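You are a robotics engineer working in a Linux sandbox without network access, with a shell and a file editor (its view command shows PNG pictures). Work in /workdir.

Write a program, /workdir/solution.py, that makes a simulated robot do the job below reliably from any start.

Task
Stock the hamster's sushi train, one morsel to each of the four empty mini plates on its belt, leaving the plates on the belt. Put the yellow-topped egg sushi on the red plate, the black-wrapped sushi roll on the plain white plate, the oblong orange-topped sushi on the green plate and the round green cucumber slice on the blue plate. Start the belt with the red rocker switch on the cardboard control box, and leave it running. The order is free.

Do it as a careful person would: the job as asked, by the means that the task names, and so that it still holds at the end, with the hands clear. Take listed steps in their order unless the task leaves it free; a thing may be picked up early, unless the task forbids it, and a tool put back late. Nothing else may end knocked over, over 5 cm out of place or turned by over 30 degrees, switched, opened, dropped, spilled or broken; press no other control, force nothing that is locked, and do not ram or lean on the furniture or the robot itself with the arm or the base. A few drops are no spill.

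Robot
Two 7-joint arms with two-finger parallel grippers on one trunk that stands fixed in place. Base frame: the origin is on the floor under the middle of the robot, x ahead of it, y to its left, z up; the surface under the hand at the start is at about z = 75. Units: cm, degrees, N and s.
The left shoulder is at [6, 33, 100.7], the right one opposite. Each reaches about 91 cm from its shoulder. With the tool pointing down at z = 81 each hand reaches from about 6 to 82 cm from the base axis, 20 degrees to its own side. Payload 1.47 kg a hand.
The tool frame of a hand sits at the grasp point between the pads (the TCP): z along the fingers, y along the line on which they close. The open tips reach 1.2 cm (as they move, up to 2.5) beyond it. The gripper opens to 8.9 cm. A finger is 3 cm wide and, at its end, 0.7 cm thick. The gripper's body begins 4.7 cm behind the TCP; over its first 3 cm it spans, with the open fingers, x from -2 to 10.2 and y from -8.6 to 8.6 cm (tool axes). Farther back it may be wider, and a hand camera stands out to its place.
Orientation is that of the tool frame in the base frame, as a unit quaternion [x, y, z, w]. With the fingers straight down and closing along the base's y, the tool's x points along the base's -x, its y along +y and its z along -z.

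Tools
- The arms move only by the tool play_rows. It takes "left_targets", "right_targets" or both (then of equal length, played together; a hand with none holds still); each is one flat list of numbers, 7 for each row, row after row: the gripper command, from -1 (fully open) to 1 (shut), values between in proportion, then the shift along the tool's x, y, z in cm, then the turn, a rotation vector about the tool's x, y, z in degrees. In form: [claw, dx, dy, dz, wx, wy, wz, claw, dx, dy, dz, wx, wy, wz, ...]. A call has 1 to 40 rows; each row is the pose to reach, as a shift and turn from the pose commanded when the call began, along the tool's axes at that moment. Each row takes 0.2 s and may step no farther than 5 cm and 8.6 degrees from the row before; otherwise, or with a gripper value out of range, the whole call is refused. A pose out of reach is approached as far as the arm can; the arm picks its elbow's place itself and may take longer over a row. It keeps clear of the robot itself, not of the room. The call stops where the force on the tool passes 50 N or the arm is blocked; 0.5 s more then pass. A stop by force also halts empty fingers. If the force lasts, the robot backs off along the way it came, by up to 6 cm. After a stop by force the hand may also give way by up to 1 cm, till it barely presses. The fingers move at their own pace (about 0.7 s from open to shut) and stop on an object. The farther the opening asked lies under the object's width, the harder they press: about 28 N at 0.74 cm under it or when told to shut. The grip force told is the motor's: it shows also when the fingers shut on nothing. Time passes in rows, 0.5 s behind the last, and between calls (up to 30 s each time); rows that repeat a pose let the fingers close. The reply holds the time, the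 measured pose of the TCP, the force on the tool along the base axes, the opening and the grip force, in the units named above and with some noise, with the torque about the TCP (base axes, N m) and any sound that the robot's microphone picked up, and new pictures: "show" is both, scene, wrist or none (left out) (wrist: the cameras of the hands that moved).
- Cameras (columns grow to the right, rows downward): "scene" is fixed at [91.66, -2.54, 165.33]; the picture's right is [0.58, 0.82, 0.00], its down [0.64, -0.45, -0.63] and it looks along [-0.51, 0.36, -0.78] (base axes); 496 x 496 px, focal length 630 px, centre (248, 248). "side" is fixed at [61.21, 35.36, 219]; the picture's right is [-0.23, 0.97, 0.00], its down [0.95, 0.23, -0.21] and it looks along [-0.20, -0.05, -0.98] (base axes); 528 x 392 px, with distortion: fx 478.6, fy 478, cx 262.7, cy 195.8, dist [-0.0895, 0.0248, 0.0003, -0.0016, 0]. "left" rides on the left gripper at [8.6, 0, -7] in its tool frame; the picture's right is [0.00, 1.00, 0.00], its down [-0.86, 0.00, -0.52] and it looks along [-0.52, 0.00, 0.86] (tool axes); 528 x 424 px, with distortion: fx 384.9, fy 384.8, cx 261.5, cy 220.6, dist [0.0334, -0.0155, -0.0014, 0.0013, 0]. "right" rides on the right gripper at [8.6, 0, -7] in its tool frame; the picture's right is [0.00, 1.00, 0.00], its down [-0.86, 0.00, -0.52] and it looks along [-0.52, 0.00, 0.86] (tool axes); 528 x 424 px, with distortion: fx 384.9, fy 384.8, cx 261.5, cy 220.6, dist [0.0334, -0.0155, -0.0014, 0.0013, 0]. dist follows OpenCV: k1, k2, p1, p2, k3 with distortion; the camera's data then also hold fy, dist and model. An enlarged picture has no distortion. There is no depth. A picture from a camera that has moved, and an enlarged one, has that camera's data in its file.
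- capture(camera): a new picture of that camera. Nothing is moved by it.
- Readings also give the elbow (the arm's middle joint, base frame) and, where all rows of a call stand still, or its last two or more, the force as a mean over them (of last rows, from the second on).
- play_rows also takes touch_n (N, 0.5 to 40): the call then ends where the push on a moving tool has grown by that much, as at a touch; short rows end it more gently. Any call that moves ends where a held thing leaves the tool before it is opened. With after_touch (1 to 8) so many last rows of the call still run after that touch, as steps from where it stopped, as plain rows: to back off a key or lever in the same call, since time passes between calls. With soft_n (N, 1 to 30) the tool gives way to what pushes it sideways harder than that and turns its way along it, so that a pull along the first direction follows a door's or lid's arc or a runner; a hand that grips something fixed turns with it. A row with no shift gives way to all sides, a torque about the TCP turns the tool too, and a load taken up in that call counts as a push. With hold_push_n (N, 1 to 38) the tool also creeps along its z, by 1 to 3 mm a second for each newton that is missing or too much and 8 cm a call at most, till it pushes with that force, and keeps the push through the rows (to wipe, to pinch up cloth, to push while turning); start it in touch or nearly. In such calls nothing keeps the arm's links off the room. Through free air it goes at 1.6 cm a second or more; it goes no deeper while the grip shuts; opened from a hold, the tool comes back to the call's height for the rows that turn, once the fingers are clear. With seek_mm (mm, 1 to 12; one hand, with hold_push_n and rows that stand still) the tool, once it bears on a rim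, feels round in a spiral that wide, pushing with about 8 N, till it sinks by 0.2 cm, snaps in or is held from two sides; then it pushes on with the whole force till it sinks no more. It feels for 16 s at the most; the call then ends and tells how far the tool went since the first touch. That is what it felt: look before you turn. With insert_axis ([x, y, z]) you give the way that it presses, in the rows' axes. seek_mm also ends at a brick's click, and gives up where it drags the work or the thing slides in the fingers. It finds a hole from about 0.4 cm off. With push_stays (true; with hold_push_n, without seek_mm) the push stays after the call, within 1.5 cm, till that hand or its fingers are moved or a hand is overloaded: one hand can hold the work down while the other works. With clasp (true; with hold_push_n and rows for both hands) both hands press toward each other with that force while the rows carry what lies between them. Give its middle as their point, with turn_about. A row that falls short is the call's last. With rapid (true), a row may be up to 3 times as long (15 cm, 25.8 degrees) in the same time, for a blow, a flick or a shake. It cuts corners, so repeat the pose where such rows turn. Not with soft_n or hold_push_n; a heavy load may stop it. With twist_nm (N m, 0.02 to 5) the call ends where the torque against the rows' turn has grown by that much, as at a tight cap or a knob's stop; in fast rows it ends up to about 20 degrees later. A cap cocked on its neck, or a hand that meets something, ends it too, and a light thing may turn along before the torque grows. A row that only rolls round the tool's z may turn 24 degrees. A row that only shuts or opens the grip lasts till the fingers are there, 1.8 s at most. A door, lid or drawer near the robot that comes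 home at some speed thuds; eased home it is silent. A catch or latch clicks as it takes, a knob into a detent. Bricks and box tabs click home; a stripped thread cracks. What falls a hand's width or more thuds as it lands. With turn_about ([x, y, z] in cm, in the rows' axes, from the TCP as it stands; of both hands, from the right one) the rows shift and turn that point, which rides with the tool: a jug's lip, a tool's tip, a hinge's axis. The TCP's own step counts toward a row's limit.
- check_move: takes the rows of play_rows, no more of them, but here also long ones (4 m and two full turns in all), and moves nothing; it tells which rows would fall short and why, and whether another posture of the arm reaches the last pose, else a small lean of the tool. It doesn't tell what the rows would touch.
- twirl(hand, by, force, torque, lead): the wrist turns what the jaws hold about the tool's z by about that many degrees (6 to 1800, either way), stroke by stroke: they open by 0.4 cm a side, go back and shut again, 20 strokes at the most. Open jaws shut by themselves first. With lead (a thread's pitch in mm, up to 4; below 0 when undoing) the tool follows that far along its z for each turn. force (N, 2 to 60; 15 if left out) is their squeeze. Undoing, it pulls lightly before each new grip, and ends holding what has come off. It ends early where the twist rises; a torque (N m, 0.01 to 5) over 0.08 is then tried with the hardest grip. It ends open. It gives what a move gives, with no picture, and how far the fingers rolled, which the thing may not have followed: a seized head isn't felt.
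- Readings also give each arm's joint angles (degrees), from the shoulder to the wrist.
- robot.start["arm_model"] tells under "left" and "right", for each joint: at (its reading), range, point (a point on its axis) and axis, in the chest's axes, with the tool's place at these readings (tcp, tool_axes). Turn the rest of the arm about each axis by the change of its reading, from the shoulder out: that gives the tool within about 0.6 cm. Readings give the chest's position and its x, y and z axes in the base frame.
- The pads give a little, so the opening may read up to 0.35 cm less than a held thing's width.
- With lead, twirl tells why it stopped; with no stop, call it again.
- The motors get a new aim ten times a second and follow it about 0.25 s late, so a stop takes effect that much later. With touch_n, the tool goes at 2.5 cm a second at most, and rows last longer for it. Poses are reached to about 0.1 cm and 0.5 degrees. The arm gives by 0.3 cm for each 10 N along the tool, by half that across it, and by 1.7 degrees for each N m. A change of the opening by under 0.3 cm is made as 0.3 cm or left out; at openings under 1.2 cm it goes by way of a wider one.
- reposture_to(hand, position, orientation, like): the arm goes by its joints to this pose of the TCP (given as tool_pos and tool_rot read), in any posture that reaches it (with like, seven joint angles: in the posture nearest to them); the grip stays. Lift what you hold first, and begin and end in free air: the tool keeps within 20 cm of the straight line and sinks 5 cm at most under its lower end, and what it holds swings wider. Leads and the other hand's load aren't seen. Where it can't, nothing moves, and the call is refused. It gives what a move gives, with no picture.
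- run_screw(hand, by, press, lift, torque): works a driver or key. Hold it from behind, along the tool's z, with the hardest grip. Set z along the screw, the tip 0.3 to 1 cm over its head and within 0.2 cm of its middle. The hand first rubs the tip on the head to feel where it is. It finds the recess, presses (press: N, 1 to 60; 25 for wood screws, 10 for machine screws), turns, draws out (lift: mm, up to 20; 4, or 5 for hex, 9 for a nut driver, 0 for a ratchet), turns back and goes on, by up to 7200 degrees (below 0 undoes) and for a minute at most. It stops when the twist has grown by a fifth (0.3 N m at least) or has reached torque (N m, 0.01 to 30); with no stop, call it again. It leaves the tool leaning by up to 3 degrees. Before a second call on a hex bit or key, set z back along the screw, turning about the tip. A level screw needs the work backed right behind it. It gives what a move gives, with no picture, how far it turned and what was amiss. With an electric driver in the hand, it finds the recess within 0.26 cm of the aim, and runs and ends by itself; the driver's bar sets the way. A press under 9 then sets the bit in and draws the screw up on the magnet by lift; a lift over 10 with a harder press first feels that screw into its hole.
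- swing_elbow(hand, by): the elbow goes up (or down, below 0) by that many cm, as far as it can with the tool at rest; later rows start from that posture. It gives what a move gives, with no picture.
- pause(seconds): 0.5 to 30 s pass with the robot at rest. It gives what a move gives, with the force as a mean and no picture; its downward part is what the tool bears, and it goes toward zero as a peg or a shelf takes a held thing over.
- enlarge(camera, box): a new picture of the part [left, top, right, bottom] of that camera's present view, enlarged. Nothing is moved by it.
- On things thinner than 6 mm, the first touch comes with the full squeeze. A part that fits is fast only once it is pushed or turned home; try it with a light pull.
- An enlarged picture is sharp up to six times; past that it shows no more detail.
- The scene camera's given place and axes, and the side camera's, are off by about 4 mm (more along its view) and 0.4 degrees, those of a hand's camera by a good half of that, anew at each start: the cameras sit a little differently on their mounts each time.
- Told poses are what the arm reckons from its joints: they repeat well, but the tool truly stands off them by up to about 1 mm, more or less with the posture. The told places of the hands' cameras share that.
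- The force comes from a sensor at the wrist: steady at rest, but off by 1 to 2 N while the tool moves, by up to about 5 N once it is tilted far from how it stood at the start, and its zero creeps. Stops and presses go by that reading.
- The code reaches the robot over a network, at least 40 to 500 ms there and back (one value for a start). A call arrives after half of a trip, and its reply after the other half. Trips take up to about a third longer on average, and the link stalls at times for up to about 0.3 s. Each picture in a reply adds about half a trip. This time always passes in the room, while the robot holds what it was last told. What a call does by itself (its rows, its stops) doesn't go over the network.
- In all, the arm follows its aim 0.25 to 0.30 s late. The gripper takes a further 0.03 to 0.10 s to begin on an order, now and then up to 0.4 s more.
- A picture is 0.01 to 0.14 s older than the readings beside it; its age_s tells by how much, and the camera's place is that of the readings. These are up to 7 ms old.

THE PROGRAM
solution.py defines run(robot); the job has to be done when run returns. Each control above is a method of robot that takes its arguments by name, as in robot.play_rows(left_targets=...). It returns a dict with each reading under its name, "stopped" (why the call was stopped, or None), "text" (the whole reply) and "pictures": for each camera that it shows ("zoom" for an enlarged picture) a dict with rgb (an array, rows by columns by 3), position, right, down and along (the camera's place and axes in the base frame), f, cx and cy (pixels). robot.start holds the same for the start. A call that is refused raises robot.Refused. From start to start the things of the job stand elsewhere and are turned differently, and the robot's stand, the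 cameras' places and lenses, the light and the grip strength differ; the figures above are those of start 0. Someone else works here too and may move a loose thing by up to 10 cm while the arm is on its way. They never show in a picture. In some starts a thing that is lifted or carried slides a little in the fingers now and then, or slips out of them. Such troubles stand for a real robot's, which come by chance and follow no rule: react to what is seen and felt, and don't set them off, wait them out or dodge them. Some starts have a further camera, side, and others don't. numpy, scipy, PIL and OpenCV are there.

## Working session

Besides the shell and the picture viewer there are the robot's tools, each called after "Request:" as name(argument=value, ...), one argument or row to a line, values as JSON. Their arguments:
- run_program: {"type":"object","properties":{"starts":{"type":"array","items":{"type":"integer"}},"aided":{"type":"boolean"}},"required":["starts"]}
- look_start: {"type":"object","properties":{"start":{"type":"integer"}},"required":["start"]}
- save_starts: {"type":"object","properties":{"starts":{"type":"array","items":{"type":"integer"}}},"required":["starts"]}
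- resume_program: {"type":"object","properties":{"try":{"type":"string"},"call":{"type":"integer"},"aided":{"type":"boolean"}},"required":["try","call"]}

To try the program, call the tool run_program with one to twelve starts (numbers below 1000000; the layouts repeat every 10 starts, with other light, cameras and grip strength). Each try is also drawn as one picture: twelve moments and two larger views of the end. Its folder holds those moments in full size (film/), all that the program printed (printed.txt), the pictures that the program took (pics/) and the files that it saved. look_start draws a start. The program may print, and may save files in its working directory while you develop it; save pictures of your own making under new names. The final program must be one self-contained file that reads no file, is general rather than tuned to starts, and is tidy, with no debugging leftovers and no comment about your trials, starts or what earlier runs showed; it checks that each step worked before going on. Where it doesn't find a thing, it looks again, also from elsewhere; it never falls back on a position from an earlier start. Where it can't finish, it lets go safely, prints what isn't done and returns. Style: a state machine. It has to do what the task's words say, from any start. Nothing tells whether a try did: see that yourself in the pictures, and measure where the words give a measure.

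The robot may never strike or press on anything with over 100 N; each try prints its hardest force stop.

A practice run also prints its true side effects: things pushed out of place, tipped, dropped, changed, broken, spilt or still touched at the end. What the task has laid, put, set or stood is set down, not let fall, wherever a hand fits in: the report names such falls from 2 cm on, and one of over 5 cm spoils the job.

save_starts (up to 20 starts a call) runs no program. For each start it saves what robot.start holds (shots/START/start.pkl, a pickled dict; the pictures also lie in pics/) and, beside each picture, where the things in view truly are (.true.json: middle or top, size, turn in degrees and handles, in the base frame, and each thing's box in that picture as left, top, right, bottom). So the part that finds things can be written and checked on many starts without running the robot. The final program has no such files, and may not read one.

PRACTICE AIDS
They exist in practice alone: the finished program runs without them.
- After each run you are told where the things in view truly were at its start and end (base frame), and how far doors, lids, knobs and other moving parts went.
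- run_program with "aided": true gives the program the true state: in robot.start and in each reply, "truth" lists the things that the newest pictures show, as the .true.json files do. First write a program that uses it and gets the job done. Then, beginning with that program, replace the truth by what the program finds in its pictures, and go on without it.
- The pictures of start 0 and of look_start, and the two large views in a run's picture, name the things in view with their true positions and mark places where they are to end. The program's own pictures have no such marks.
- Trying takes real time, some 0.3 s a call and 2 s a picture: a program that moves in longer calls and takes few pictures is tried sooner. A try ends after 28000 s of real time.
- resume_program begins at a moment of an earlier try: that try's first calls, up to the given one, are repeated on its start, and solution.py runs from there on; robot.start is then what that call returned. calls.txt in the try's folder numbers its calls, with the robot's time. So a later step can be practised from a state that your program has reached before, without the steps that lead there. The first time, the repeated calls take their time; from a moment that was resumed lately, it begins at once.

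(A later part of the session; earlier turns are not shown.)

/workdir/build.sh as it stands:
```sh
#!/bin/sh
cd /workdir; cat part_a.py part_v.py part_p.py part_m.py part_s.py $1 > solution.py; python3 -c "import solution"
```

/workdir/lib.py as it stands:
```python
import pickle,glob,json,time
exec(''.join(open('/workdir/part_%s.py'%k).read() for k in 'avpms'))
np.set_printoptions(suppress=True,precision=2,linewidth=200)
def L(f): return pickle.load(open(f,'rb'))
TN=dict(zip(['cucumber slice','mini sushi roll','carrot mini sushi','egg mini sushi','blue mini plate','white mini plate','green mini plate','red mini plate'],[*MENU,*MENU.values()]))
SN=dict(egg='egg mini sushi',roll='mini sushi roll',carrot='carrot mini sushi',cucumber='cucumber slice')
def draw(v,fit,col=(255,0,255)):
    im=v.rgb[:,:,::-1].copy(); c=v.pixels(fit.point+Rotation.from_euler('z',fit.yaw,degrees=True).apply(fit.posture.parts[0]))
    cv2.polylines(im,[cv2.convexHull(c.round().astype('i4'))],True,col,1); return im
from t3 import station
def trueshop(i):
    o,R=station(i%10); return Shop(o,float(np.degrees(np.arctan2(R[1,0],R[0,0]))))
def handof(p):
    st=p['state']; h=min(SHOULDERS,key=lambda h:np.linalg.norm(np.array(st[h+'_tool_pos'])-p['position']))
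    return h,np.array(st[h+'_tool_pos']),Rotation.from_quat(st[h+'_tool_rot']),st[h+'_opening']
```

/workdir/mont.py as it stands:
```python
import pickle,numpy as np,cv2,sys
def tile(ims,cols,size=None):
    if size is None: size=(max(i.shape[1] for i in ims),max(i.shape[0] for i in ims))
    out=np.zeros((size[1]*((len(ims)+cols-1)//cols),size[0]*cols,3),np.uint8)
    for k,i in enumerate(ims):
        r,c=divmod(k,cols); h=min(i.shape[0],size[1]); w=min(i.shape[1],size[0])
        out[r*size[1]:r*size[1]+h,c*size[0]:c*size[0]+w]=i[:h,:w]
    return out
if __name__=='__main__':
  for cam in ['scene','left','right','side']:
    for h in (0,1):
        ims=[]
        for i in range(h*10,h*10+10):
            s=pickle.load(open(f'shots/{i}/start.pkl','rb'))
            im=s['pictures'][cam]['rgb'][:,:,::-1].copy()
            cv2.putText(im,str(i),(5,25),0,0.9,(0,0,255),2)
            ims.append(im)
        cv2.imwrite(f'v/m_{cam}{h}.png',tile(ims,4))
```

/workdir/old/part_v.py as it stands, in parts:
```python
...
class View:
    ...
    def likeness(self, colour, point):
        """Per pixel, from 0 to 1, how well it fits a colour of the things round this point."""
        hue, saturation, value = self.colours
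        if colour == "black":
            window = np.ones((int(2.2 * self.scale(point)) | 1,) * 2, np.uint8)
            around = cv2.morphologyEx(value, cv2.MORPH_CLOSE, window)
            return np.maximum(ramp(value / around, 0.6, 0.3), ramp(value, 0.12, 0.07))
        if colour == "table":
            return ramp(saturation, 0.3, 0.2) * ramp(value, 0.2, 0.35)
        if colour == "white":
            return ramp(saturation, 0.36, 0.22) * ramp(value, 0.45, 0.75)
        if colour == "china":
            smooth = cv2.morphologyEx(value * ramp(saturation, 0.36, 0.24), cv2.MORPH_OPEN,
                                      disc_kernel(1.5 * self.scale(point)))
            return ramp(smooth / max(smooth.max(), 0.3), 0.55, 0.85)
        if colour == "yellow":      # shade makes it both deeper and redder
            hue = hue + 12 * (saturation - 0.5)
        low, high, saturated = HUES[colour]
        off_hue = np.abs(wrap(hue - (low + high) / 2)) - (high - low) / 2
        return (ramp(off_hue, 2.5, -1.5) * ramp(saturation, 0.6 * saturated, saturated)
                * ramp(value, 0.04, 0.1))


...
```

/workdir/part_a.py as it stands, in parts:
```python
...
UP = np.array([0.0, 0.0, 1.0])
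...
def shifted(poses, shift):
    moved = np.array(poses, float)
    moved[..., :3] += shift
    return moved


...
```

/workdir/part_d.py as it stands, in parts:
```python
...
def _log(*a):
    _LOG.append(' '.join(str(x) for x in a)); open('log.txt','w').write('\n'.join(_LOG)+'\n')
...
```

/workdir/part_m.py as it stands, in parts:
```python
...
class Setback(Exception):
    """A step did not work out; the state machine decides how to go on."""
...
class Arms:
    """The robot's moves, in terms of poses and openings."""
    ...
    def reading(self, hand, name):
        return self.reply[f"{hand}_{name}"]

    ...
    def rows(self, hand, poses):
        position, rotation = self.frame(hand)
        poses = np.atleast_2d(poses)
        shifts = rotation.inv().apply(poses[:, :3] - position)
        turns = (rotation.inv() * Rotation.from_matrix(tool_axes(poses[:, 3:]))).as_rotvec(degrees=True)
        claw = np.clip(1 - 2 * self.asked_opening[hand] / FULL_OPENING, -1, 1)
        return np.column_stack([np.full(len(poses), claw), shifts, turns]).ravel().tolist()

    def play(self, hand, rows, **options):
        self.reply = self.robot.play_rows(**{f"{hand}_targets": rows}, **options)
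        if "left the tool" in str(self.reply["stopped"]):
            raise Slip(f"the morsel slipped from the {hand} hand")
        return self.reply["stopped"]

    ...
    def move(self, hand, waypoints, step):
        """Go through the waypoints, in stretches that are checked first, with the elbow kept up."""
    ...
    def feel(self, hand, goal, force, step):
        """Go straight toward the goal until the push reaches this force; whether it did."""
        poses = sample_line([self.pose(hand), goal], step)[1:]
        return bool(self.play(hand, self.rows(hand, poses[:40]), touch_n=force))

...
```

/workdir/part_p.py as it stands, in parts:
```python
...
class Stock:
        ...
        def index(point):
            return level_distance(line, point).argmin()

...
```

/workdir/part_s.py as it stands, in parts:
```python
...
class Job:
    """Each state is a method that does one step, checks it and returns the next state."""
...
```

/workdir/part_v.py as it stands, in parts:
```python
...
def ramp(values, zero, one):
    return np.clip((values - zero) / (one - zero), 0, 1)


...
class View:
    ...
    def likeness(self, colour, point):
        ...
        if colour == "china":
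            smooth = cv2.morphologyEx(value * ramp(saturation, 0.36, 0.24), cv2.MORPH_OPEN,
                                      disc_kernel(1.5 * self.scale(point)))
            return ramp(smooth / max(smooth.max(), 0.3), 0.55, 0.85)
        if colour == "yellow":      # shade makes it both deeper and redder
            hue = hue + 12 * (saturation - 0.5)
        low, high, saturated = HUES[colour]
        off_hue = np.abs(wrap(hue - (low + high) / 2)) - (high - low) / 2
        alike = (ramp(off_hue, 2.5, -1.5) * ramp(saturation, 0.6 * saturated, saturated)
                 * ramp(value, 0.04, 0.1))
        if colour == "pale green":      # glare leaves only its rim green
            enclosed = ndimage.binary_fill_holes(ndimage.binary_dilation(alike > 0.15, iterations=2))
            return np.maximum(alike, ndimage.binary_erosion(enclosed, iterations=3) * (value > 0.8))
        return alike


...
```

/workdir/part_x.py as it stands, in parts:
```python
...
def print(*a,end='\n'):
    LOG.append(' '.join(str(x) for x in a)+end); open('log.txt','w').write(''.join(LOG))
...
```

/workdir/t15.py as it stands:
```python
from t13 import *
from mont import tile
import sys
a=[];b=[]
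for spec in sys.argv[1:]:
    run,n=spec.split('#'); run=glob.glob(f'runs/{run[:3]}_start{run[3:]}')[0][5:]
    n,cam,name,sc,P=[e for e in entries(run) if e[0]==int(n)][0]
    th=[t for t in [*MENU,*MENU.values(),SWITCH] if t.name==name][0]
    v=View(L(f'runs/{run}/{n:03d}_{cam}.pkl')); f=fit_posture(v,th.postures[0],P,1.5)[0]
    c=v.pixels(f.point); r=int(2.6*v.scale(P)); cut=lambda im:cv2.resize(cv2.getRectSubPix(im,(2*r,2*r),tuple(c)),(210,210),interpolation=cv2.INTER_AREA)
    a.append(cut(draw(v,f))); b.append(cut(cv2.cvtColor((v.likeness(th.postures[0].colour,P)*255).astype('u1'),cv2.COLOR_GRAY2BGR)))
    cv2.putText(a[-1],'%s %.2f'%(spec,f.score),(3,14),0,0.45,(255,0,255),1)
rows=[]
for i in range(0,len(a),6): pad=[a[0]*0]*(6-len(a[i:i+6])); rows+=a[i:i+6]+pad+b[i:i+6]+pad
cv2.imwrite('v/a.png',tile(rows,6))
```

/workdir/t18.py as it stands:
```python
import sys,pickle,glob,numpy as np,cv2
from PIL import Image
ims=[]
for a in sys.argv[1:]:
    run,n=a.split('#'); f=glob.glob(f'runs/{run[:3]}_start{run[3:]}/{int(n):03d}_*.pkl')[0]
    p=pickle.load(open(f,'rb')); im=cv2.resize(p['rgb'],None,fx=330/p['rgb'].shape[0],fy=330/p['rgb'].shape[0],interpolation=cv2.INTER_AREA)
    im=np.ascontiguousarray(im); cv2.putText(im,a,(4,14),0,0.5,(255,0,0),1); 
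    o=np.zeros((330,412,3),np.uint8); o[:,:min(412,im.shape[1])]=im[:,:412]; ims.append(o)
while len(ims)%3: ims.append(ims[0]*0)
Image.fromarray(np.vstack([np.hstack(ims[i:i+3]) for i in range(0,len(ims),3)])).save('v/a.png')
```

View /workdir/v/a.png

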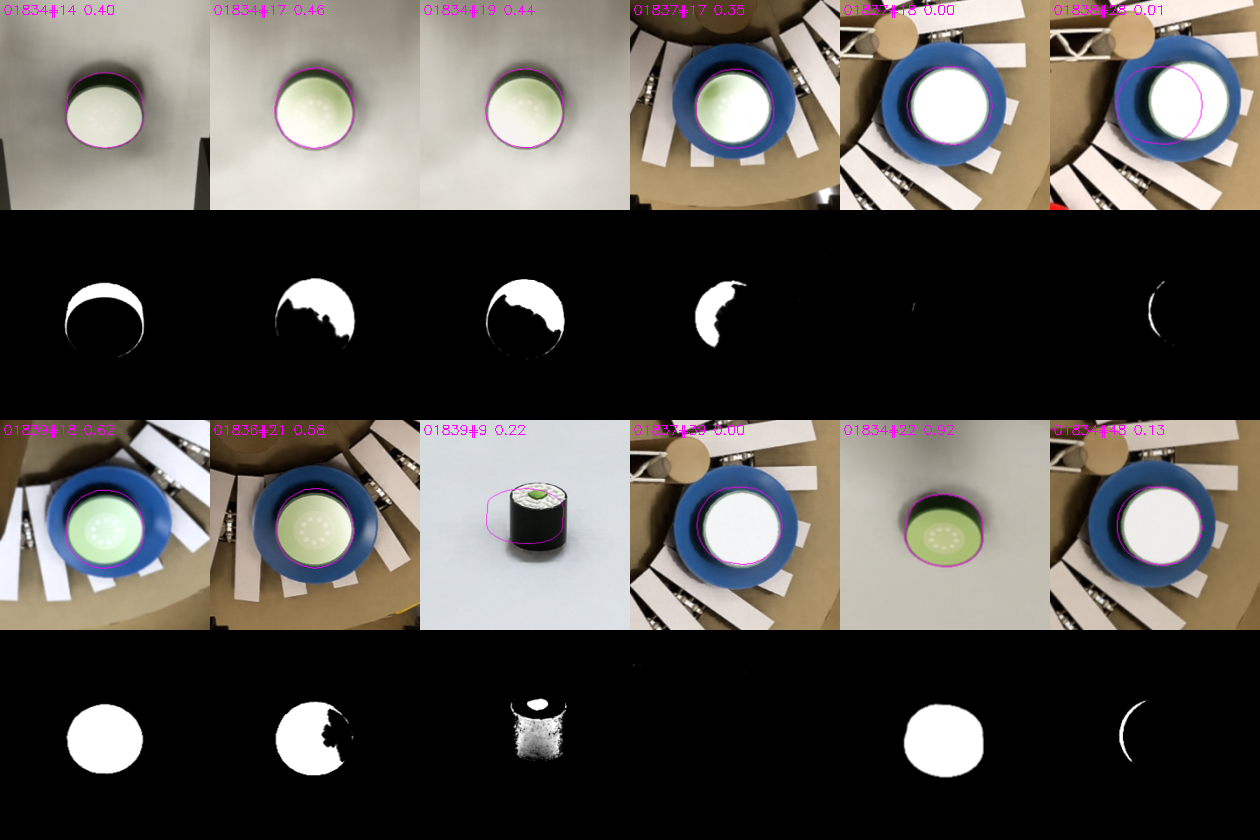

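```bash
cd /workdir && python3 - <<'E'
s=open('part_v.py').read()
a=s.index('        alike = (ramp(off_hue'); b=s.index('        return alike\n')+len('        return alike\n')
s=s[:a]+'''        return (ramp(off_hue, 2.5, -1.5) * ramp(saturation, 0.6 * saturated, saturated)
                * ramp(value, 0.04, 0.1))
'''+s[b:]
open('part_v.py','w').write(s)
E
cat > part_e.py <<'E'

def run(robot):
    np.set_printoptions(suppress=True,precision=2)
    arms=Arms(robot); h='left'; arms.asked_opening[h]=0.0
    pose=shifted(arms.pose(h),-0.9*UP); print(pose)
    def say(): print(round(arms.reply['clock'],1),arms.reply['stopped'],arms.pose(h)[:3]-pose[:3],arms.reading(h,'wrist_force'),[k for k in arms.reply if 'sound' in k or 'heard' in k])
    arms.feel(h,shifted(pose,-0.5*UP),2.0,0.15); say()
    arms.feel(h,shifted(pose,-2.6*UP),16,0.1); say(); print(arms.reply['text'][:500])
    arms.move(h,[shifted(pose,3.5*UP)],2.0); say()
E
./build.sh part_e.py
```

```text
(no output)
```

Request:
resume_program(
  try="018_start31",
  call=169,
)

```text
start 31: the program ran to its end; ended at 263 s after 3 calls; force stops 0; side effects: none; picture: runs/019_start31/film.png
truly, at the start (base frame, cm): egg mini sushi middle [67.8, 38.0, 75.5], turned 134.0 degrees; red mini plate middle [70.9, 62.7, 80.8], turned -166.0 degrees; mini sushi roll middle [35.4, 41.5, 75.5], turned 166.0 degrees; white mini plate middle [68.1, 66.1, 80.8], turned -45.0 degrees; carrot mini sushi middle [46.9, 42.2, 75.5], turned 11.0 degrees; green mini plate middle [65.0, 69.3, 80.8], turned -45.0 degrees; cucumber slice middle [69.2, 18.9, 75.2], turned -3.0 degrees; blue mini plate middle [78.9, 60.8, 80.8], turned -45.0 degrees; belt switch middle [80.8, 41.0, 79.8], turned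 to -11.0 degrees (shut -11.0, open 11.0); cardboard mini stool middle [58.8, 66.5, 77.0], turned -43.0 degrees; dried chicken shred middle [62.3, 71.7, 80.9], turned 3.0 degrees; chequered mini plate middle [62.2, 71.7, 80.8], turned -25.0 degrees; cardboard mini crate middle [65.3, 62.5, 76.3], turned -9.0 degrees; white mini saucer middle [62.3, 65.9, 75.7], turned -45.0 degrees
truly, at the end (base frame, cm): egg mini sushi middle [79.0, 60.4, 81.4], turned -56.0 degrees; red mini plate middle [79.1, 60.4, 80.8], turned -92.0 degrees; mini sushi roll middle [74.6, 60.2, 81.3], turned 132.0 degrees; white mini plate middle [74.7, 60.2, 80.8], turned -18.0 degrees; carrot mini sushi middle [71.1, 63.0, 81.4], turned 20.0 degrees; green mini plate middle [71.3, 63.0, 80.8], turned -45.0 degrees; cucumber slice middle [80.1, 68.5, 81.1], turned -133.0 degrees; blue mini plate middle [80.1, 68.4, 80.8], turned 54.0 degrees; belt switch middle [80.9, 41.1, 79.8], turned to 11.0 degrees (shut -11.0, open 11.0); speed dial middle [84.7, 37.2, 80.2], turned to 0.0 degrees (shut -120.0, open 120.0); direction lever middle [87.9, 32.9, 81.4], turned to -24.0 degrees (shut -24.0, open 24.0); lap reset button middle [94.0, 35.2, 81.4], slid to -0.0 (shut 0.0, open 0.2); lantern switch middle [91.3, 30.6, 79.8], turned to -11.0 degrees (shut -11.0, open 11.0); dusting brush middle [97.4, 48.3, 83.1], turned -45.0 degrees; brush pot middle [96.1, 49.5, 79.3], turned -45.0 degrees; water dish middle [96.9, 23.4, 76.5], turned -45.0 degrees
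truly, parts that move: belt switch turns from -11 (shut) to 11 (open) degrees: -11 at the start, -11 to 11 on the way, 11 at the end; direction lever turns from -24 (shut) to 24 (open) degrees: -24 at the start, -24 to -24 on the way, -24 at the end; speed dial turns from -120 (shut) to 120 (open) degrees: 0 at the start, 0 to 0 on the way, 0 at the end; lantern switch turns from -11 (shut) to 11 (open) degrees: -11 at the start, -11 to -11 on the way, -11 at the end; lap reset button slides from 0 (shut) to 2 (open) mm: -0 at the start, -0 to -0 on the way, -0 at the end
[82.1  40.65 82.64  0.1  20.   39.87]
256.9 stopped in row 7 (left hand): the force on the tool changed by as much as was asked; the commanded pose now lies on the row's line, as far along as the tool got [-0.01  0.07  0.26] [0.5, 0.3, 0.7] []
261.9 stopped in row 21 (left hand): the force on the tool changed by as much as was asked; the commanded pose now lies on the row's line, as far along as the tool got [ 0.15  0.12 -0.19] [-0.6, 0.2, 2.5] []
clock: 261.9
left_tool_pos: [82.25, 40.77, 82.45]
left_tool_rot: [0.925, 0.06, 0.163, -0.338]
left_wrist_force: [-0.6, 0.2, 2.5]
left_wrist_torque: [0.03, 0.12, 0.08]
left_opening: 0.0
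left_grasp_force: 23.2
left_joint angles: [15.8, 67.6, -26.0, 50.8, -23.0, 53.9, 27.4]
left_elbow: [34.4, 27.3, 107.49]
right_tool_pos: [16.32, -71.63, 109.98]
right_tool_rot: [0.794, -0.608, 0.001, -0.001]
right_wrist_force: [-0.3, 0.0, 0.1]
right_wrist_torque: [0.01, -0.07, 0.0]
right_opening: 8.88
right_grasp_f
263.1 None [-0.19 -0.16  3.25] [0.6, 0.8, 0.0] []
```

```bash
cd /workdir && cat > part_e.py <<'E'

def run(robot):
    np.set_printoptions(suppress=True,precision=2)
    arms=Arms(robot); h='left'; arms.asked_opening[h]=0.0
    pose=shifted(arms.pose(h),-0.9*UP); print(pose)
    def say(*a): print(*a,round(arms.reply['clock'],1),str(arms.reply['stopped'])[:30],arms.pose(h)[:3]-pose[:3],arms.reading(h,'wrist_force'),[(k,v) for k,v in arms.reply.items() if 'sound' in k or 'heard' in k or 'micro' in k])
    arms.feel(h,shifted(pose,-0.5*UP),2.0,0.15); say()
    for i in range(12):
        arms.play(h,arms.rows(h,shifted(arms.pose(h),-0.12*UP))); say(round(0.12*(i+1),2))
        if arms.reading(h,'wrist_force')[2]>28: break
    arms.move(h,[shifted(pose,3.5*UP)],2.0); say()
E
./build.sh part_e.py
```

```text
(no output)
```

Request:
resume_program(
  try="018_start31",
  call=169,
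)

```text
start 31: the program ran to its end; ended at 272 s after 15 calls; force stops 0; side effects: none; picture: runs/020_start31/film.png
truly, at the start (base frame, cm): egg mini sushi middle [67.8, 38.0, 75.5], turned 134.0 degrees; red mini plate middle [70.9, 62.7, 80.8], turned -166.0 degrees; mini sushi roll middle [35.4, 41.5, 75.5], turned 166.0 degrees; white mini plate middle [68.1, 66.1, 80.8], turned -45.0 degrees; carrot mini sushi middle [46.9, 42.2, 75.5], turned 11.0 degrees; green mini plate middle [65.0, 69.3, 80.8], turned -45.0 degrees; cucumber slice middle [69.2, 18.9, 75.2], turned -3.0 degrees; blue mini plate middle [78.9, 60.8, 80.8], turned -45.0 degrees; belt switch middle [80.8, 41.0, 79.8], turned to -11.0 degrees (shut -11.0, open 11.0); cardboard mini stool middle [58.8, 66.5, 77.0], turned -43.0 degrees; dried chicken shred middle [62.3, 71.7, 80.9], turned 3.0 degrees; chequered mini plate middle [62.2, 71.7, 80.8], turned -25.0 degrees; cardboard mini crate middle [65.3, 62.5, 76.3], turned -9.0 degrees; white mini saucer middle [62.3, 65.9, 75.7], turned -45.0 degrees
truly, at the end (base frame, cm): egg mini sushi middle [81.8, 64.8, 81.4], turned 1.0 degrees; red mini plate middle [81.8, 64.9, 80.8], turned -35.0 degrees; mini sushi roll middle [79.5, 61.0, 81.3], turned -171.0 degrees; white mini plate middle [79.5, 61.1, 80.8], turned 39.0 degrees; carrot mini sushi middle [75.2, 60.1, 81.4], turned 53.0 degrees; green mini plate middle [75.3, 60.2, 80.8], turned -12.0 degrees; cucumber slice middle [76.5, 72.1, 81.1], turned -127.0 degrees; blue mini plate middle [76.5, 72.0, 80.8], turned 59.0 degrees; belt switch middle [80.9, 41.1, 79.8], turned to 11.0 degrees (shut -11.0, open 11.0); speed dial middle [84.7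, 37.2, 80.2], turned to 0.0 degrees (shut -120.0, open 120.0); direction lever middle [87.9, 32.9, 81.4], turned to -24.0 degrees (shut -24.0, open 24.0); lap reset button middle [94.0, 35.2, 81.4], slid to -0.0 (shut 0.0, open 0.2); lantern switch middle [91.3, 30.6, 79.8], turned to -11.0 degrees (shut -11.0, open 11.0); dusting brush middle [97.4, 48.3, 83.1], turned -45.0 degrees; brush pot middle [96.1, 49.5, 79.3], turned -45.0 degrees; chequered mini plate middle [72.1, 61.8, 80.8], turned -25.0 degrees
truly, parts that move: belt switch turns from -11 (shut) to 11 (open) degrees: -11 at the start, -11 to 11 on the way, 11 at the end; speed dial turns from -120 (shut) to 120 (open) degrees: 0 at the start, 0 to 0 on the way, 0 at the end; direction lever turns from -24 (shut) to 24 (open) degrees: -24 at the start, -24 to -24 on the way, -24 at the end; lap reset button slides from 0 (shut) to 2 (open) mm: -0 at the start, -0 to -0 on the way, -0 at the end; lantern switch turns from -11 (shut) to 11 (open) degrees: -11 at the start, -11 to -11 on the way, -11 at the end
[82.1  40.65 82.64  0.1  20.   39.87]
256.9 stopped in row 7 (left hand):  [0.   0.07 0.27] [0.5, 0.3, 0.5] []
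0.12 257.9 None [0.   0.07 0.26] [0.7, 0.4, 1.5] []
0.24 258.9 None [0.01 0.07 0.24] [0.2, 0.5, 2.8] []
0.36 260.0 None [0.01 0.07 0.23] [-0.6, 0.3, 3.9] []
0.48 261.0 None [0.01 0.07 0.22] [-1.2, 0.4, 5.4] []
0.6 262.0 None [0.02 0.08 0.21] [-1.9, 0.3, 6.4] []
0.72 263.0 None [0.02 0.08 0.19] [-2.6, 0.2, 7.6] []
0.84 264.0 None [0.05 0.09 0.16] [-3.5, 0.4, 9.5] []
0.96 265.1 None [0.06 0.1  0.13] [-3.8, 0.3, 9.6] []
1.08 266.1 None [0.07 0.1  0.07] [-3.7, 0.4, 9.9] []
1.2 267.1 None [ 0.14  0.14 -0.3 ] [-1.5, 0.5, 7.6] []
1.32 268.1 None [ 0.14  0.13 -0.3 ] [-0.6, 1.2, 8.6] []
1.44 269.1 None [ 0.13  0.13 -0.3 ] [-1.1, 1.2, 9.9] []
271.5 None [ 0.05 -0.02  3.46] [0.9, 0.2, -0.7] []
```

```bash
cd /workdir && cat > part_g.py <<'E'

# ---- fault injection 2 (practice only)
_J=[]
_init=Job.__init__
def _in(self,robot): _init(self,robot); _J.append(self)
Job.__init__=_in
_be,_pr,_ss=best_errand,plate_in_reach,spot_shop
def _blocked(m): return m.name=='egg sushi' and not _J[0].tries['shunt']
def best_errand(stock,morsel,purpose,hc): return None if _blocked(morsel) else _be(stock,morsel,purpose,hc)
def plate_in_reach(stock,morsel): return not _blocked(morsel) and _pr(stock,morsel)
def spot_shop(views):
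    r=_ss(views); _log('   spot_shop',r); return None if _J[0].tries['shop']==1 else r
_once={'sushi roll'}
_carry=Job.carry
def _c(self):
    s=_carry(self)
    if self.errand.morsel.name in _once:
        _once.clear(); raise Setback('injected')
    return s
Job.carry=_c
E
cat part_d.py part_g.py > part_dg.py; ./build.sh part_dg.py
```

```text
(no output)
```

Request:
run_program(
  starts=[15,11],
  aided=true,
)

```text
start 15: the program crashed; ended at 493 s after 258 calls; force stops 0; side effects: none; picture: runs/021_start15/film.png
truly, at the start (base frame, cm): egg mini sushi middle [43.7, 21.6, 75.5], turned -17.0 degrees; red mini plate middle [79.7, 37.1, 80.8], turned -82.0 degrees; mini sushi roll middle [41.8, 29.8, 75.5], turned 67.0 degrees; white mini plate middle [79.8, 43.6, 80.8], turned -90.0 degrees; carrot mini sushi middle [48.0, 39.6, 75.5], turned 114.0 degrees; green mini plate middle [80.0, 48.0, 80.8], turned -90.0 degrees; cucumber slice middle [54.0, 35.9, 75.2], turned -100.0 degrees; blue mini plate middle [83.8, 32.2, 80.8], turned -90.0 degrees; belt switch middle [71.2, 16.8, 79.8], turned to -11.0 degrees (shut -11.0, open 11.0); direction lever middle [70.4, 6.1, 81.4], turned to -24.0 degrees (shut -24.0, open 24.0); lantern switch middle [71.2, 2.0, 79.8], turned to -11.0 degrees (shut -11.0, open 11.0); speed dial middle [71.2, 11.3, 80.2], turned to 0.0 degrees (shut -120.0, open 120.0); water dish middle [70.0, -7.0, 76.5], turned -90.0 degrees; lap reset button middle [76.4, 3.4, 81.4], slid to -0.0 (shut 0.0, open 0.2); sponge middle [70.0, -18.0, 76.6]
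truly, at the end (base frame, cm): egg mini sushi middle [43.7, 21.6, 75.5], turned -17.0 degrees; red mini plate middle [90.4, 47.3, 80.8], turned 98.0 degrees; mini sushi roll middle [39.2, 23.2, 75.5], turned 68.0 degrees; white mini plate middle [90.3, 40.9, 80.8], turned 92.0 degrees; carrot mini sushi middle [90.0, 36.4, 81.4], turned -6.0 degrees; green mini plate middle [90.0, 36.4, 80.8], turned 84.0 degrees; cucumber slice middle [89.9, 54.2, 81.1], turned 118.0 degrees; blue mini plate middle [90.0, 54.2, 80.8], turned 28.0 degrees; belt switch middle [71.2, 16.8, 79.8], turned to -11.0 degrees (shut -11.0, open 11.0); mini cask ornament middle [84.5, 47.6, 81.5], turned -102.0 degrees; mini bonsai ornament middle [84.8, 44.7, 81.8], turned -96.0 degrees; mini pagoda ornament middle [84.4, 41.9, 82.0], turned -95.0 degrees; cress sprig middle [79.3, 49.3, 80.7], turned 156.0 degrees; mini teapot ornament middle [84.4, 50.6, 81.8], turned -112.0 degrees; mini gourd ornament middle [84.5, 39.0, 81.9], turned -90.0 degrees; mini bowl middle [80.3, 33.2, 81.3], turned 34.0 degrees
truly, parts that move: belt switch turns from -11 (shut) to 11 (open) degrees: -11 at the start, -11 to 11 on the way, -11 at the end; direction lever turns from -24 (shut) to 24 (open) degrees: -24 at the start, -24 to -24 on the way, -24 at the end; lantern switch turns from -11 (shut) to 11 (open) degrees: -11 at the start, -11 to -11 on the way, -11 at the end; speed dial turns from -120 (shut) to 120 (open) degrees: 0 at the start, 0 to 0 on the way, 0 at the end; lap reset button slides from 0 (shut) to 2 (open) mm: -0 at the start, -0 to -0 on the way, -0 at the end
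Traceback (most recent call last):
  File "solution.py", line 1559, in run
    state = getattr(job, state.value)()
  File "solution.py", line 1575, in g
    r=f(self); e=self.errand
  File "solution.py", line 1376, in plan
    self.errand = self.choose_errand(morsel) if self.tries[morsel] < MAX_ERRANDS else None
                  ~~~~~~~~~~~~~~~~~~^^^^^^^^
  File "solution.py", line 1236, in choose_errand
    return next(filter(None, errands), None)
  File "solution.py", line 1235, in <genexpr>
    errands = (best_errand(self.stock, morsel, purpose, self.hand_costs()) for purpose in purposes)
               ~~~~~~~~~~~^^^^^^^^^^^^^^^^^^^^^^^^^^^^^^^^^^^^^^^^^^^^^^^^
  File "solution.py", line 1611, in best_errand
    def best_errand(stock,morsel,purpose,hc): return None if _blocked(morsel) else _be(stock,morsel,purpose,hc)
                                                                                   ~~~^^^^^^^^^^^^^^^^^^^^^^^^^
  File "solution.py", line 915, in best_errand
    ends = backed_off(errand.pick, NEAR_BACK), backed_off(errand.place, LOOK_BACK)
                                               ~~~~~~~~~~^^^^^^^^^^^^^^^^^^^^^^^^^
  File "solution.py", line 73, in backed_off
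    return shifted(poses, -distance * tool_axes(poses[..., 3:])[..., 2])
                                                ~~~~~^^^^^^^^^
TypeError: 'NoneType' object is not subscriptable

start 11: the program crashed; ended at 492 s after 314 calls; force stops 0; side effects: none; picture: runs/021_start11/film.png
truly, at the start (base frame, cm): egg mini sushi middle [67.8, 38.0, 75.5], turned 134.0 degrees; red mini plate middle [70.9, 62.7, 80.8], turned -166.0 degrees; mini sushi roll middle [35.4, 41.5, 75.5], turned 166.0 degrees; white mini plate middle [68.1, 66.0, 80.8], turned -45.0 degrees; carrot mini sushi middle [46.9, 42.2, 75.5], turned 11.0 degrees; green mini plate middle [65.1, 69.3, 80.8], turned -45.0 degrees; cucumber slice middle [69.2, 18.9, 75.2], turned -3.0 degrees; blue mini plate middle [78.9, 60.8, 80.8], turned -45.0 degrees; belt switch middle [80.8, 41.0, 79.8], turned to -11.0 degrees (shut -11.0, open 11.0); cardboard mini stool middle [58.8, 66.5, 77.0], turned -43.0 degrees; dried chicken shred middle [62.3, 71.6, 80.9], turned 3.0 degrees; chequered mini plate middle [62.3, 71.6, 80.8], turned -25.0 degrees; white mini saucer middle [62.3, 65.8, 75.7], turned -45.0 degrees; broccoli floret middle [45.4, 80.1, 76.6], turned -53.0 degrees; cardboard mini crate middle [65.3, 62.5, 76.3], turned -9.0 degrees
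truly, at the end (base frame, cm): egg mini sushi middle [67.8, 38.0, 75.5], turned 134.0 degrees; red mini plate middle [79.5, 69.8, 80.8], turned 15.0 degrees; mini sushi roll middle [35.5, 41.6, 75.5], turned 166.0 degrees; white mini plate middle [81.5, 65.8, 80.8], turned 99.0 degrees; carrot mini sushi middle [80.1, 61.6, 81.4], turned 117.0 degrees; green mini plate middle [80.1, 61.7, 80.8], turned 49.0 degrees; cucumber slice middle [72.9, 75.9, 81.1], turned -125.0 degrees; blue mini plate middle [72.9, 75.8, 80.8], turned 60.0 degrees; belt switch middle [80.8, 41.0, 79.8], turned to -11.0 degrees (shut -11.0, open 11.0); mini cask ornament middle [68.5, 72.1, 81.5], turned -57.0 degrees; mini bonsai ornament middle [70.8, 70.3, 81.8], turned -51.0 degrees; mini bowl middle [69.4, 63.3, 81.3], turned 39.0 degrees; mini pagoda ornament middle [72.5, 68.1, 82.0], turned -50.0 degrees; mini gourd ornament middle [74.6, 66.1, 81.9], turned -45.0 degrees; mini teapot ornament middle [66.3, 74.3, 81.8], turned -67.0 degrees; dried chicken shred middle [77.0, 59.8, 80.9], turned 57.0 degrees
truly, parts that move: belt switch turns from -11 (shut) to 11 (open) degrees: -11 at the start, -11 to 11 on the way, -11 at the end; direction lever turns from -24 (shut) to 24 (open) degrees: -24 at the start, -24 to -24 on the way, -24 at the end; speed dial turns from -120 (shut) to 120 (open) degrees: 0 at the start, 0 to 0 on the way, 0 at the end; lantern switch turns from -11 (shut) to 11 (open) degrees: -11 at the start, -11 to -11 on the way, -11 at the end; lap reset button slides from 0 (shut) to 2 (open) mm: -0 at the start, -0 to -0 on the way, -0 at the end
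Traceback (most recent call last):
  File "solution.py", line 1559, in run
    state = getattr(job, state.value)()
  File "solution.py", line 1575, in g
    r=f(self); e=self.errand
  File "solution.py", line 1376, in plan
    self.errand = self.choose_errand(morsel) if self.tries[morsel] < MAX_ERRANDS else None
                  ~~~~~~~~~~~~~~~~~~^^^^^^^^
  File "solution.py", line 1236, in choose_errand
    return next(filter(None, errands), None)
  File "solution.py", line 1235, in <genexpr>
    errands = (best_errand(self.stock, morsel, purpose, self.hand_costs()) for purpose in purposes)
               ~~~~~~~~~~~^^^^^^^^^^^^^^^^^^^^^^^^^^^^^^^^^^^^^^^^^^^^^^^^
  File "solution.py", line 1611, in best_errand
    def best_errand(stock,morsel,purpose,hc): return None if _blocked(morsel) else _be(stock,morsel,purpose,hc)
                                                                                   ~~~^^^^^^^^^^^^^^^^^^^^^^^^^
  File "solution.py", line 915, in best_errand
    ends = backed_off(errand.pick, NEAR_BACK), backed_off(errand.place, LOOK_BACK)
                                               ~~~~~~~~~~^^^^^^^^^^^^^^^^^^^^^^^^^
  File "solution.py", line 73, in backed_off
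    return shifted(poses, -distance * tool_axes(poses[..., 3:])[..., 2])
                                                ~~~~~^^^^^^^^^
TypeError: 'NoneType' object is not subscriptable
```

```bash
cd /workdir && grep -v "feel\|approach -> GRIP\|set_down ->\|  grip " runs/021_start15/log.txt | cut -c1-150 | awk 'NR<6 || NR>24' | head -120; cat t11.py
```

```text
    9 clear_view -> FIND_SHOP 
   spot_shop Shop(origin=array([85., 45.]), heading=0, table_z=75.0)
    9 find_shop -> FIND_SHOP 
   spot_shop Shop(origin=array([85. , 45.5]), heading=0, table_z=75.0)
   33 find_shop -> SURVEY_BELT 
   98 check_place -> PLAN 
   98 plan -> APPROACH sushi roll left pick [ 42.  29.  78. -90.  20.  -0.] place [80. 44. 84. -0. 20. -0.] plate True cost 4.4
       #24 left sushi roll 0.75 [41.88 29.88 75.  ] yaw 0 d [-0.26  0.59]
       #25 left sushi roll None near [41.88 29.88 75.  ]
       #27 left sushi roll None near [43.41 22.73 75.  ]
       #28 left sushi roll None near [51.1  40.78 75.  ]
       #29 left sushi roll 0.76 [39.34 23.4  75.  ] yaw 0 d [ 0.14 -0.7 ]
  118 approach -> PLAN 
  118 plan -> APPROACH sushi roll left pick [  39.   23.   78. -100.   20.   -0.] place [80. 44. 84. -0. 20. -0.] plate True cost 5.2
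       #30 left sushi roll 0.77 [39.26 23.22 75.  ] yaw 0 d [-0.08 -0.18]
       #31 left sushi roll 0.77 [39.21 23.15 75.  ] yaw 0 d [-0.06 -0.07]
       #32 left sushi roll None near [39.21 23.15 75.  ]
  142 grip -> CARRY 
       #33 left white plate 0.75 [79.98 43.74 80.75] yaw 0 d [-0.08  0.02]
  151 carry -> SET_DOWN 1.35 1.0 [  2.  42. -17.  76.  19.  45. -19.]
Setback in carry: injected
       #35 left sushi roll None near [51.53 35.38 75.  ]
  170 recover -> PLAN 
  170 plan -> FIND_MORSELS 
       #37 scene sushi roll 0.54 TIPPED [39.64 22.64 75.  ] yaw 502 d [-0.38  0.33]
  180 find_morsels -> PLAN 
  180 plan -> APPROACH sushi roll right pick [ 39.  23.  78. 143.   3.   0.] place [58. 28. 78. 30. 63. -0.] plate False cost 7.5
       #38 right sushi roll 0.74 [39.22 23.09 75.  ] yaw 0 d [-0.42  0.45]
  195 approach -> PLAN 
  195 plan -> APPROACH sushi roll left pick [ 39.  23.  78. -20. -25.  -0.] place [ 80.  44.  84. 130. -25.   0.] plate True cost 7.7
       #39 left sushi roll 0.56 TIPPED [40.78 22.66 75.  ] yaw 342 d [ 1.56 -0.42]
  216 approach -> PLAN 
  216 plan -> APPROACH sushi roll right pick [ 42.  22.  78. -17.   3.  -0.] place [58. 28. 78. 30. 63. -0.] plate False cost 10.8
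       #40 right sushi roll 0.76 [39.27 23.12 75.  ] yaw 0 d [-1.51  0.45]
  237 approach -> PLAN 
  237 plan -> APPROACH sushi roll left pick [ 39.  23.  78. -20. -25.  -0.] place [ 80.  44.  84. 130. -25.   0.] plate True cost 7.7
       #41 left sushi roll 0.55 TIPPED [40.8  22.67 75.  ] yaw 342 d [ 1.53 -0.45]
  258 approach -> PLAN 
  258 plan -> APPROACH sushi roll right pick [ 42.  22.  78. -17.   3.  -0.] place [58. 28. 78. 30. 63. -0.] plate False cost 10.9
       #42 right sushi roll 0.76 [39.25 23.12 75.  ] yaw 0 d [-1.55  0.46]
  277 approach -> PLAN 
  277 plan -> APPROACH sushi roll left pick [ 39.  23.  78. -20. -25.  -0.] place [ 80.  44.  84. 130. -25.   0.] plate True cost 7.7
       #43 left sushi roll 0.56 TIPPED [40.79 22.68 75.  ] yaw 342 d [ 1.53 -0.44]
  298 approach -> PLAN 
  298 plan -> APPROACH sushi roll right pick [ 42.  22.  78. -18.   3.  -0.] place [58. 28. 78. 30. 63. -0.] plate False cost 10.9
       #44 right sushi roll 0.76 [39.28 23.11 75.  ] yaw 0 d [-1.51  0.43]
  318 approach -> PLAN 
  318 plan -> APPROACH sushi roll left pick [ 39.  23.  78. -20. -25.  -0.] place [ 80.  44.  84. 130. -25.   0.] plate True cost 7.7
       #45 left sushi roll 0.56 TIPPED [40.81 22.67 75.  ] yaw 342 d [ 1.53 -0.44]
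  338 approach -> PLAN 
  338 plan -> APPROACH orange-topped sushi left pick [ 48.  39.  78. -70.  20.  -0.] place [80. 48. 84. -0. 20. -0.] plate True cost 5.1
       #46 left orange-topped sushi 0.90 [48.06 39.66 75.  ] yaw 112 d [-0.22  0.75]
       #47 left orange-topped sushi 0.88 [48.06 39.61 75.  ] yaw 112 d [-0.   -0.05]
       #48 left orange-topped sushi None near [48.06 39.61 75.  ]
  370 grip -> CARRY 
       #49 left green plate 0.85 [80.14 48.24 80.75] yaw 0 d [-0.08  0.1 ]
  376 carry -> SET_DOWN 1.07 1.2 [  6.  47. -30.  71.  34.  50. -30.]
       #50 left orange-topped sushi 0.87 [80.15 48.24 80.75] yaw -2 d [0.01 0.  ]
  384 check_place -> PLAN 
  384 plan -> REVIEW 
       #51 left cucumber slice None near [83.95 32.38 80.75]
       #52 left orange-topped sushi 0.90 [80.24 48.21 80.75] yaw -2 d [ 0.1  -0.03]
       #53 left cucumber slice 0.79 [84.02 32.63 80.75] yaw 0 d [0.06 0.26]
  396 review -> PLAN 
  396 plan -> PRESS_SWITCH 
       #54 left belt switch 0.73 [71.21 16.7  79.95] yaw 5 d [-0.35 -0.21]
  421 press_switch -> CHECK_BELT 
  448 check_belt -> PRESS_SWITCH 
       #57 left belt switch 0.80 [71.38 16.74 79.95] yaw 178 d [-0.17 -0.17]
  471 press_switch -> CHECK_BELT 
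  489 check_belt -> SURVEY_BELT 
       #61 left white plate 0.84 [90.36 41.13 80.75] yaw 0 d [-0.14 -0.01]
       #62 left red plate 0.80 [90.43 47.47 80.75] yaw 0 d [-0.02 -0.34]
  489 survey_belt -> REVIEW [85.17 45.2 ] 0.4
       #63 left cucumber slice 0.77 [90.01 54.33 80.75] yaw 0 d [-0.25  0.13]
       #64 left orange-topped sushi 0.87 [90.1  36.68 80.75] yaw -8 d [-0.33  0.16]
  489 review -> PLAN 
from lib import *
def mk(i):
    k=Stock(); k.shop=trueshop(i); T={t['name']:t for t in json.load(open(f'shots/{i}/pics/000_scene.true.json'))['things']}
    for mn,pn in zip(list(TN)[:4],list(TN)[4:]):
        m=TN[mn]; k.sightings[m]=Sighting(np.array([*T[mn]['centre'][:2],75.]),T[mn]['yaw'] if m.postures[0].period else 0,m.postures[0],1); k.plates[m]=np.array([*T[pn]['centre'][:2],75+PLATE_FLOOR])
    return k
HC=dict(left=0,right=0)
if __name__=='__main__':
  for i in range(10):
    k=mk(i); t0=time.time(); out=[]
    for m in MENU:
        e=best_errand(k,m,'plate',HC)
        out.append('%s %.1f %s%s'%(m.name[:3],e.cost,e.hand[0],np.r_[e.pick[3:5],e.place[3]].round().astype(int)) if e else m.name+' NONE %s'%plate_in_reach(k,m))
        k.sightings[m].point=k.plates[m]
        if e: k.sightings[m].yaw=e.place[3]
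    S=k.shop
    print(i,*out,'over',[round(min(best_overlook(S,h,S.to_room([-1,0,BELT_HEIGHT]),d,S.heading+t,sl)[0] for h in SHOULDERS),1) for d,t,sl in BELT_VIEWPOINTS],'press',[round(min(best_press(k,h,S.to_room([*(SWITCH_AT+[e,0]),SWITCH_HEIGHT]))[0] for h in SHOULDERS),1) for e in (1,-1)],'%.1fs'%(time.time()-t0))
```

```bash
cd /workdir && python3 t15.py 02115#37 02115#39 02115#38 02115#24 02115#35 02115#30 && cp v/a.png v/b.png && python3 t18.py 02115#37 02115#39 02115#38 && python3 -c "
import cv2,numpy as np
a=cv2.imread('v/a.png');b=cv2.imread('v/b.png');cv2.imwrite('v/a.png',np.vstack([a,b[:,:a.shape[1]]]))"; grep -c . runs/021_start11/log.txt; grep -A25 injected runs/021_start11/log.txt | cut -c1-140
```

```text
168
Setback in carry: injected
       feel 2.0 False above goal -0.01 [-0.2, 0.0, 0.5]
       feel 10 False above goal 0.00 [-0.1, 0.7, 0.5]
       #30 left sushi roll None near [45.86 42.75 75.  ]
  140 recover -> PLAN 
  140 plan -> FIND_MORSELS 
       #32 scene sushi roll None near [70.44  3.08 75.  ]
       #33 scene sushi roll 0.55 TIPPED [36.46 41.12 75.  ] yaw 530 d [-0.36  0.1 ]
  149 find_morsels -> PLAN 
  149 plan -> APPROACH sushi roll left pick [ 36.  41.  78. 170.   3.   0.] place [58. 45. 78. 90. 63.  0.] plate False cost 10.3
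       #34 left sushi roll None near [36.46 41.12 75.  ]
       #36 left sushi roll None near [34.97 41.72 75.  ]
       #37 left sushi roll None near [45.15 42.32 75.  ]
  162 approach -> PLAN 
  162 plan -> FIND_MORSELS 
       #39 scene sushi roll None near [70.44  3.08 75.  ]
       #40 scene sushi roll 0.55 TIPPED [36.46 41.12 75.  ] yaw 530 d [-0.36  0.1 ]
  172 find_morsels -> PLAN 
  172 plan -> APPROACH sushi roll left pick [ 36.  41.  78. 170.   3.   0.] place [58. 45. 78. 90. 63.  0.] plate False cost 14.3
       #41 left sushi roll None near [36.46 41.12 75.  ]
       #43 left sushi roll None near [34.83 41.86 75.  ]
       #44 left sushi roll None near [45.15 42.32 75.  ]
  184 approach -> PLAN 
  184 plan -> FIND_MORSELS 
       #46 scene sushi roll None near [70.3   2.93 75.  ]
       #47 scene sushi roll 0.55 TIPPED [36.46 41.12 75.  ] yaw 530 d [-0.36  0.1 ]
```

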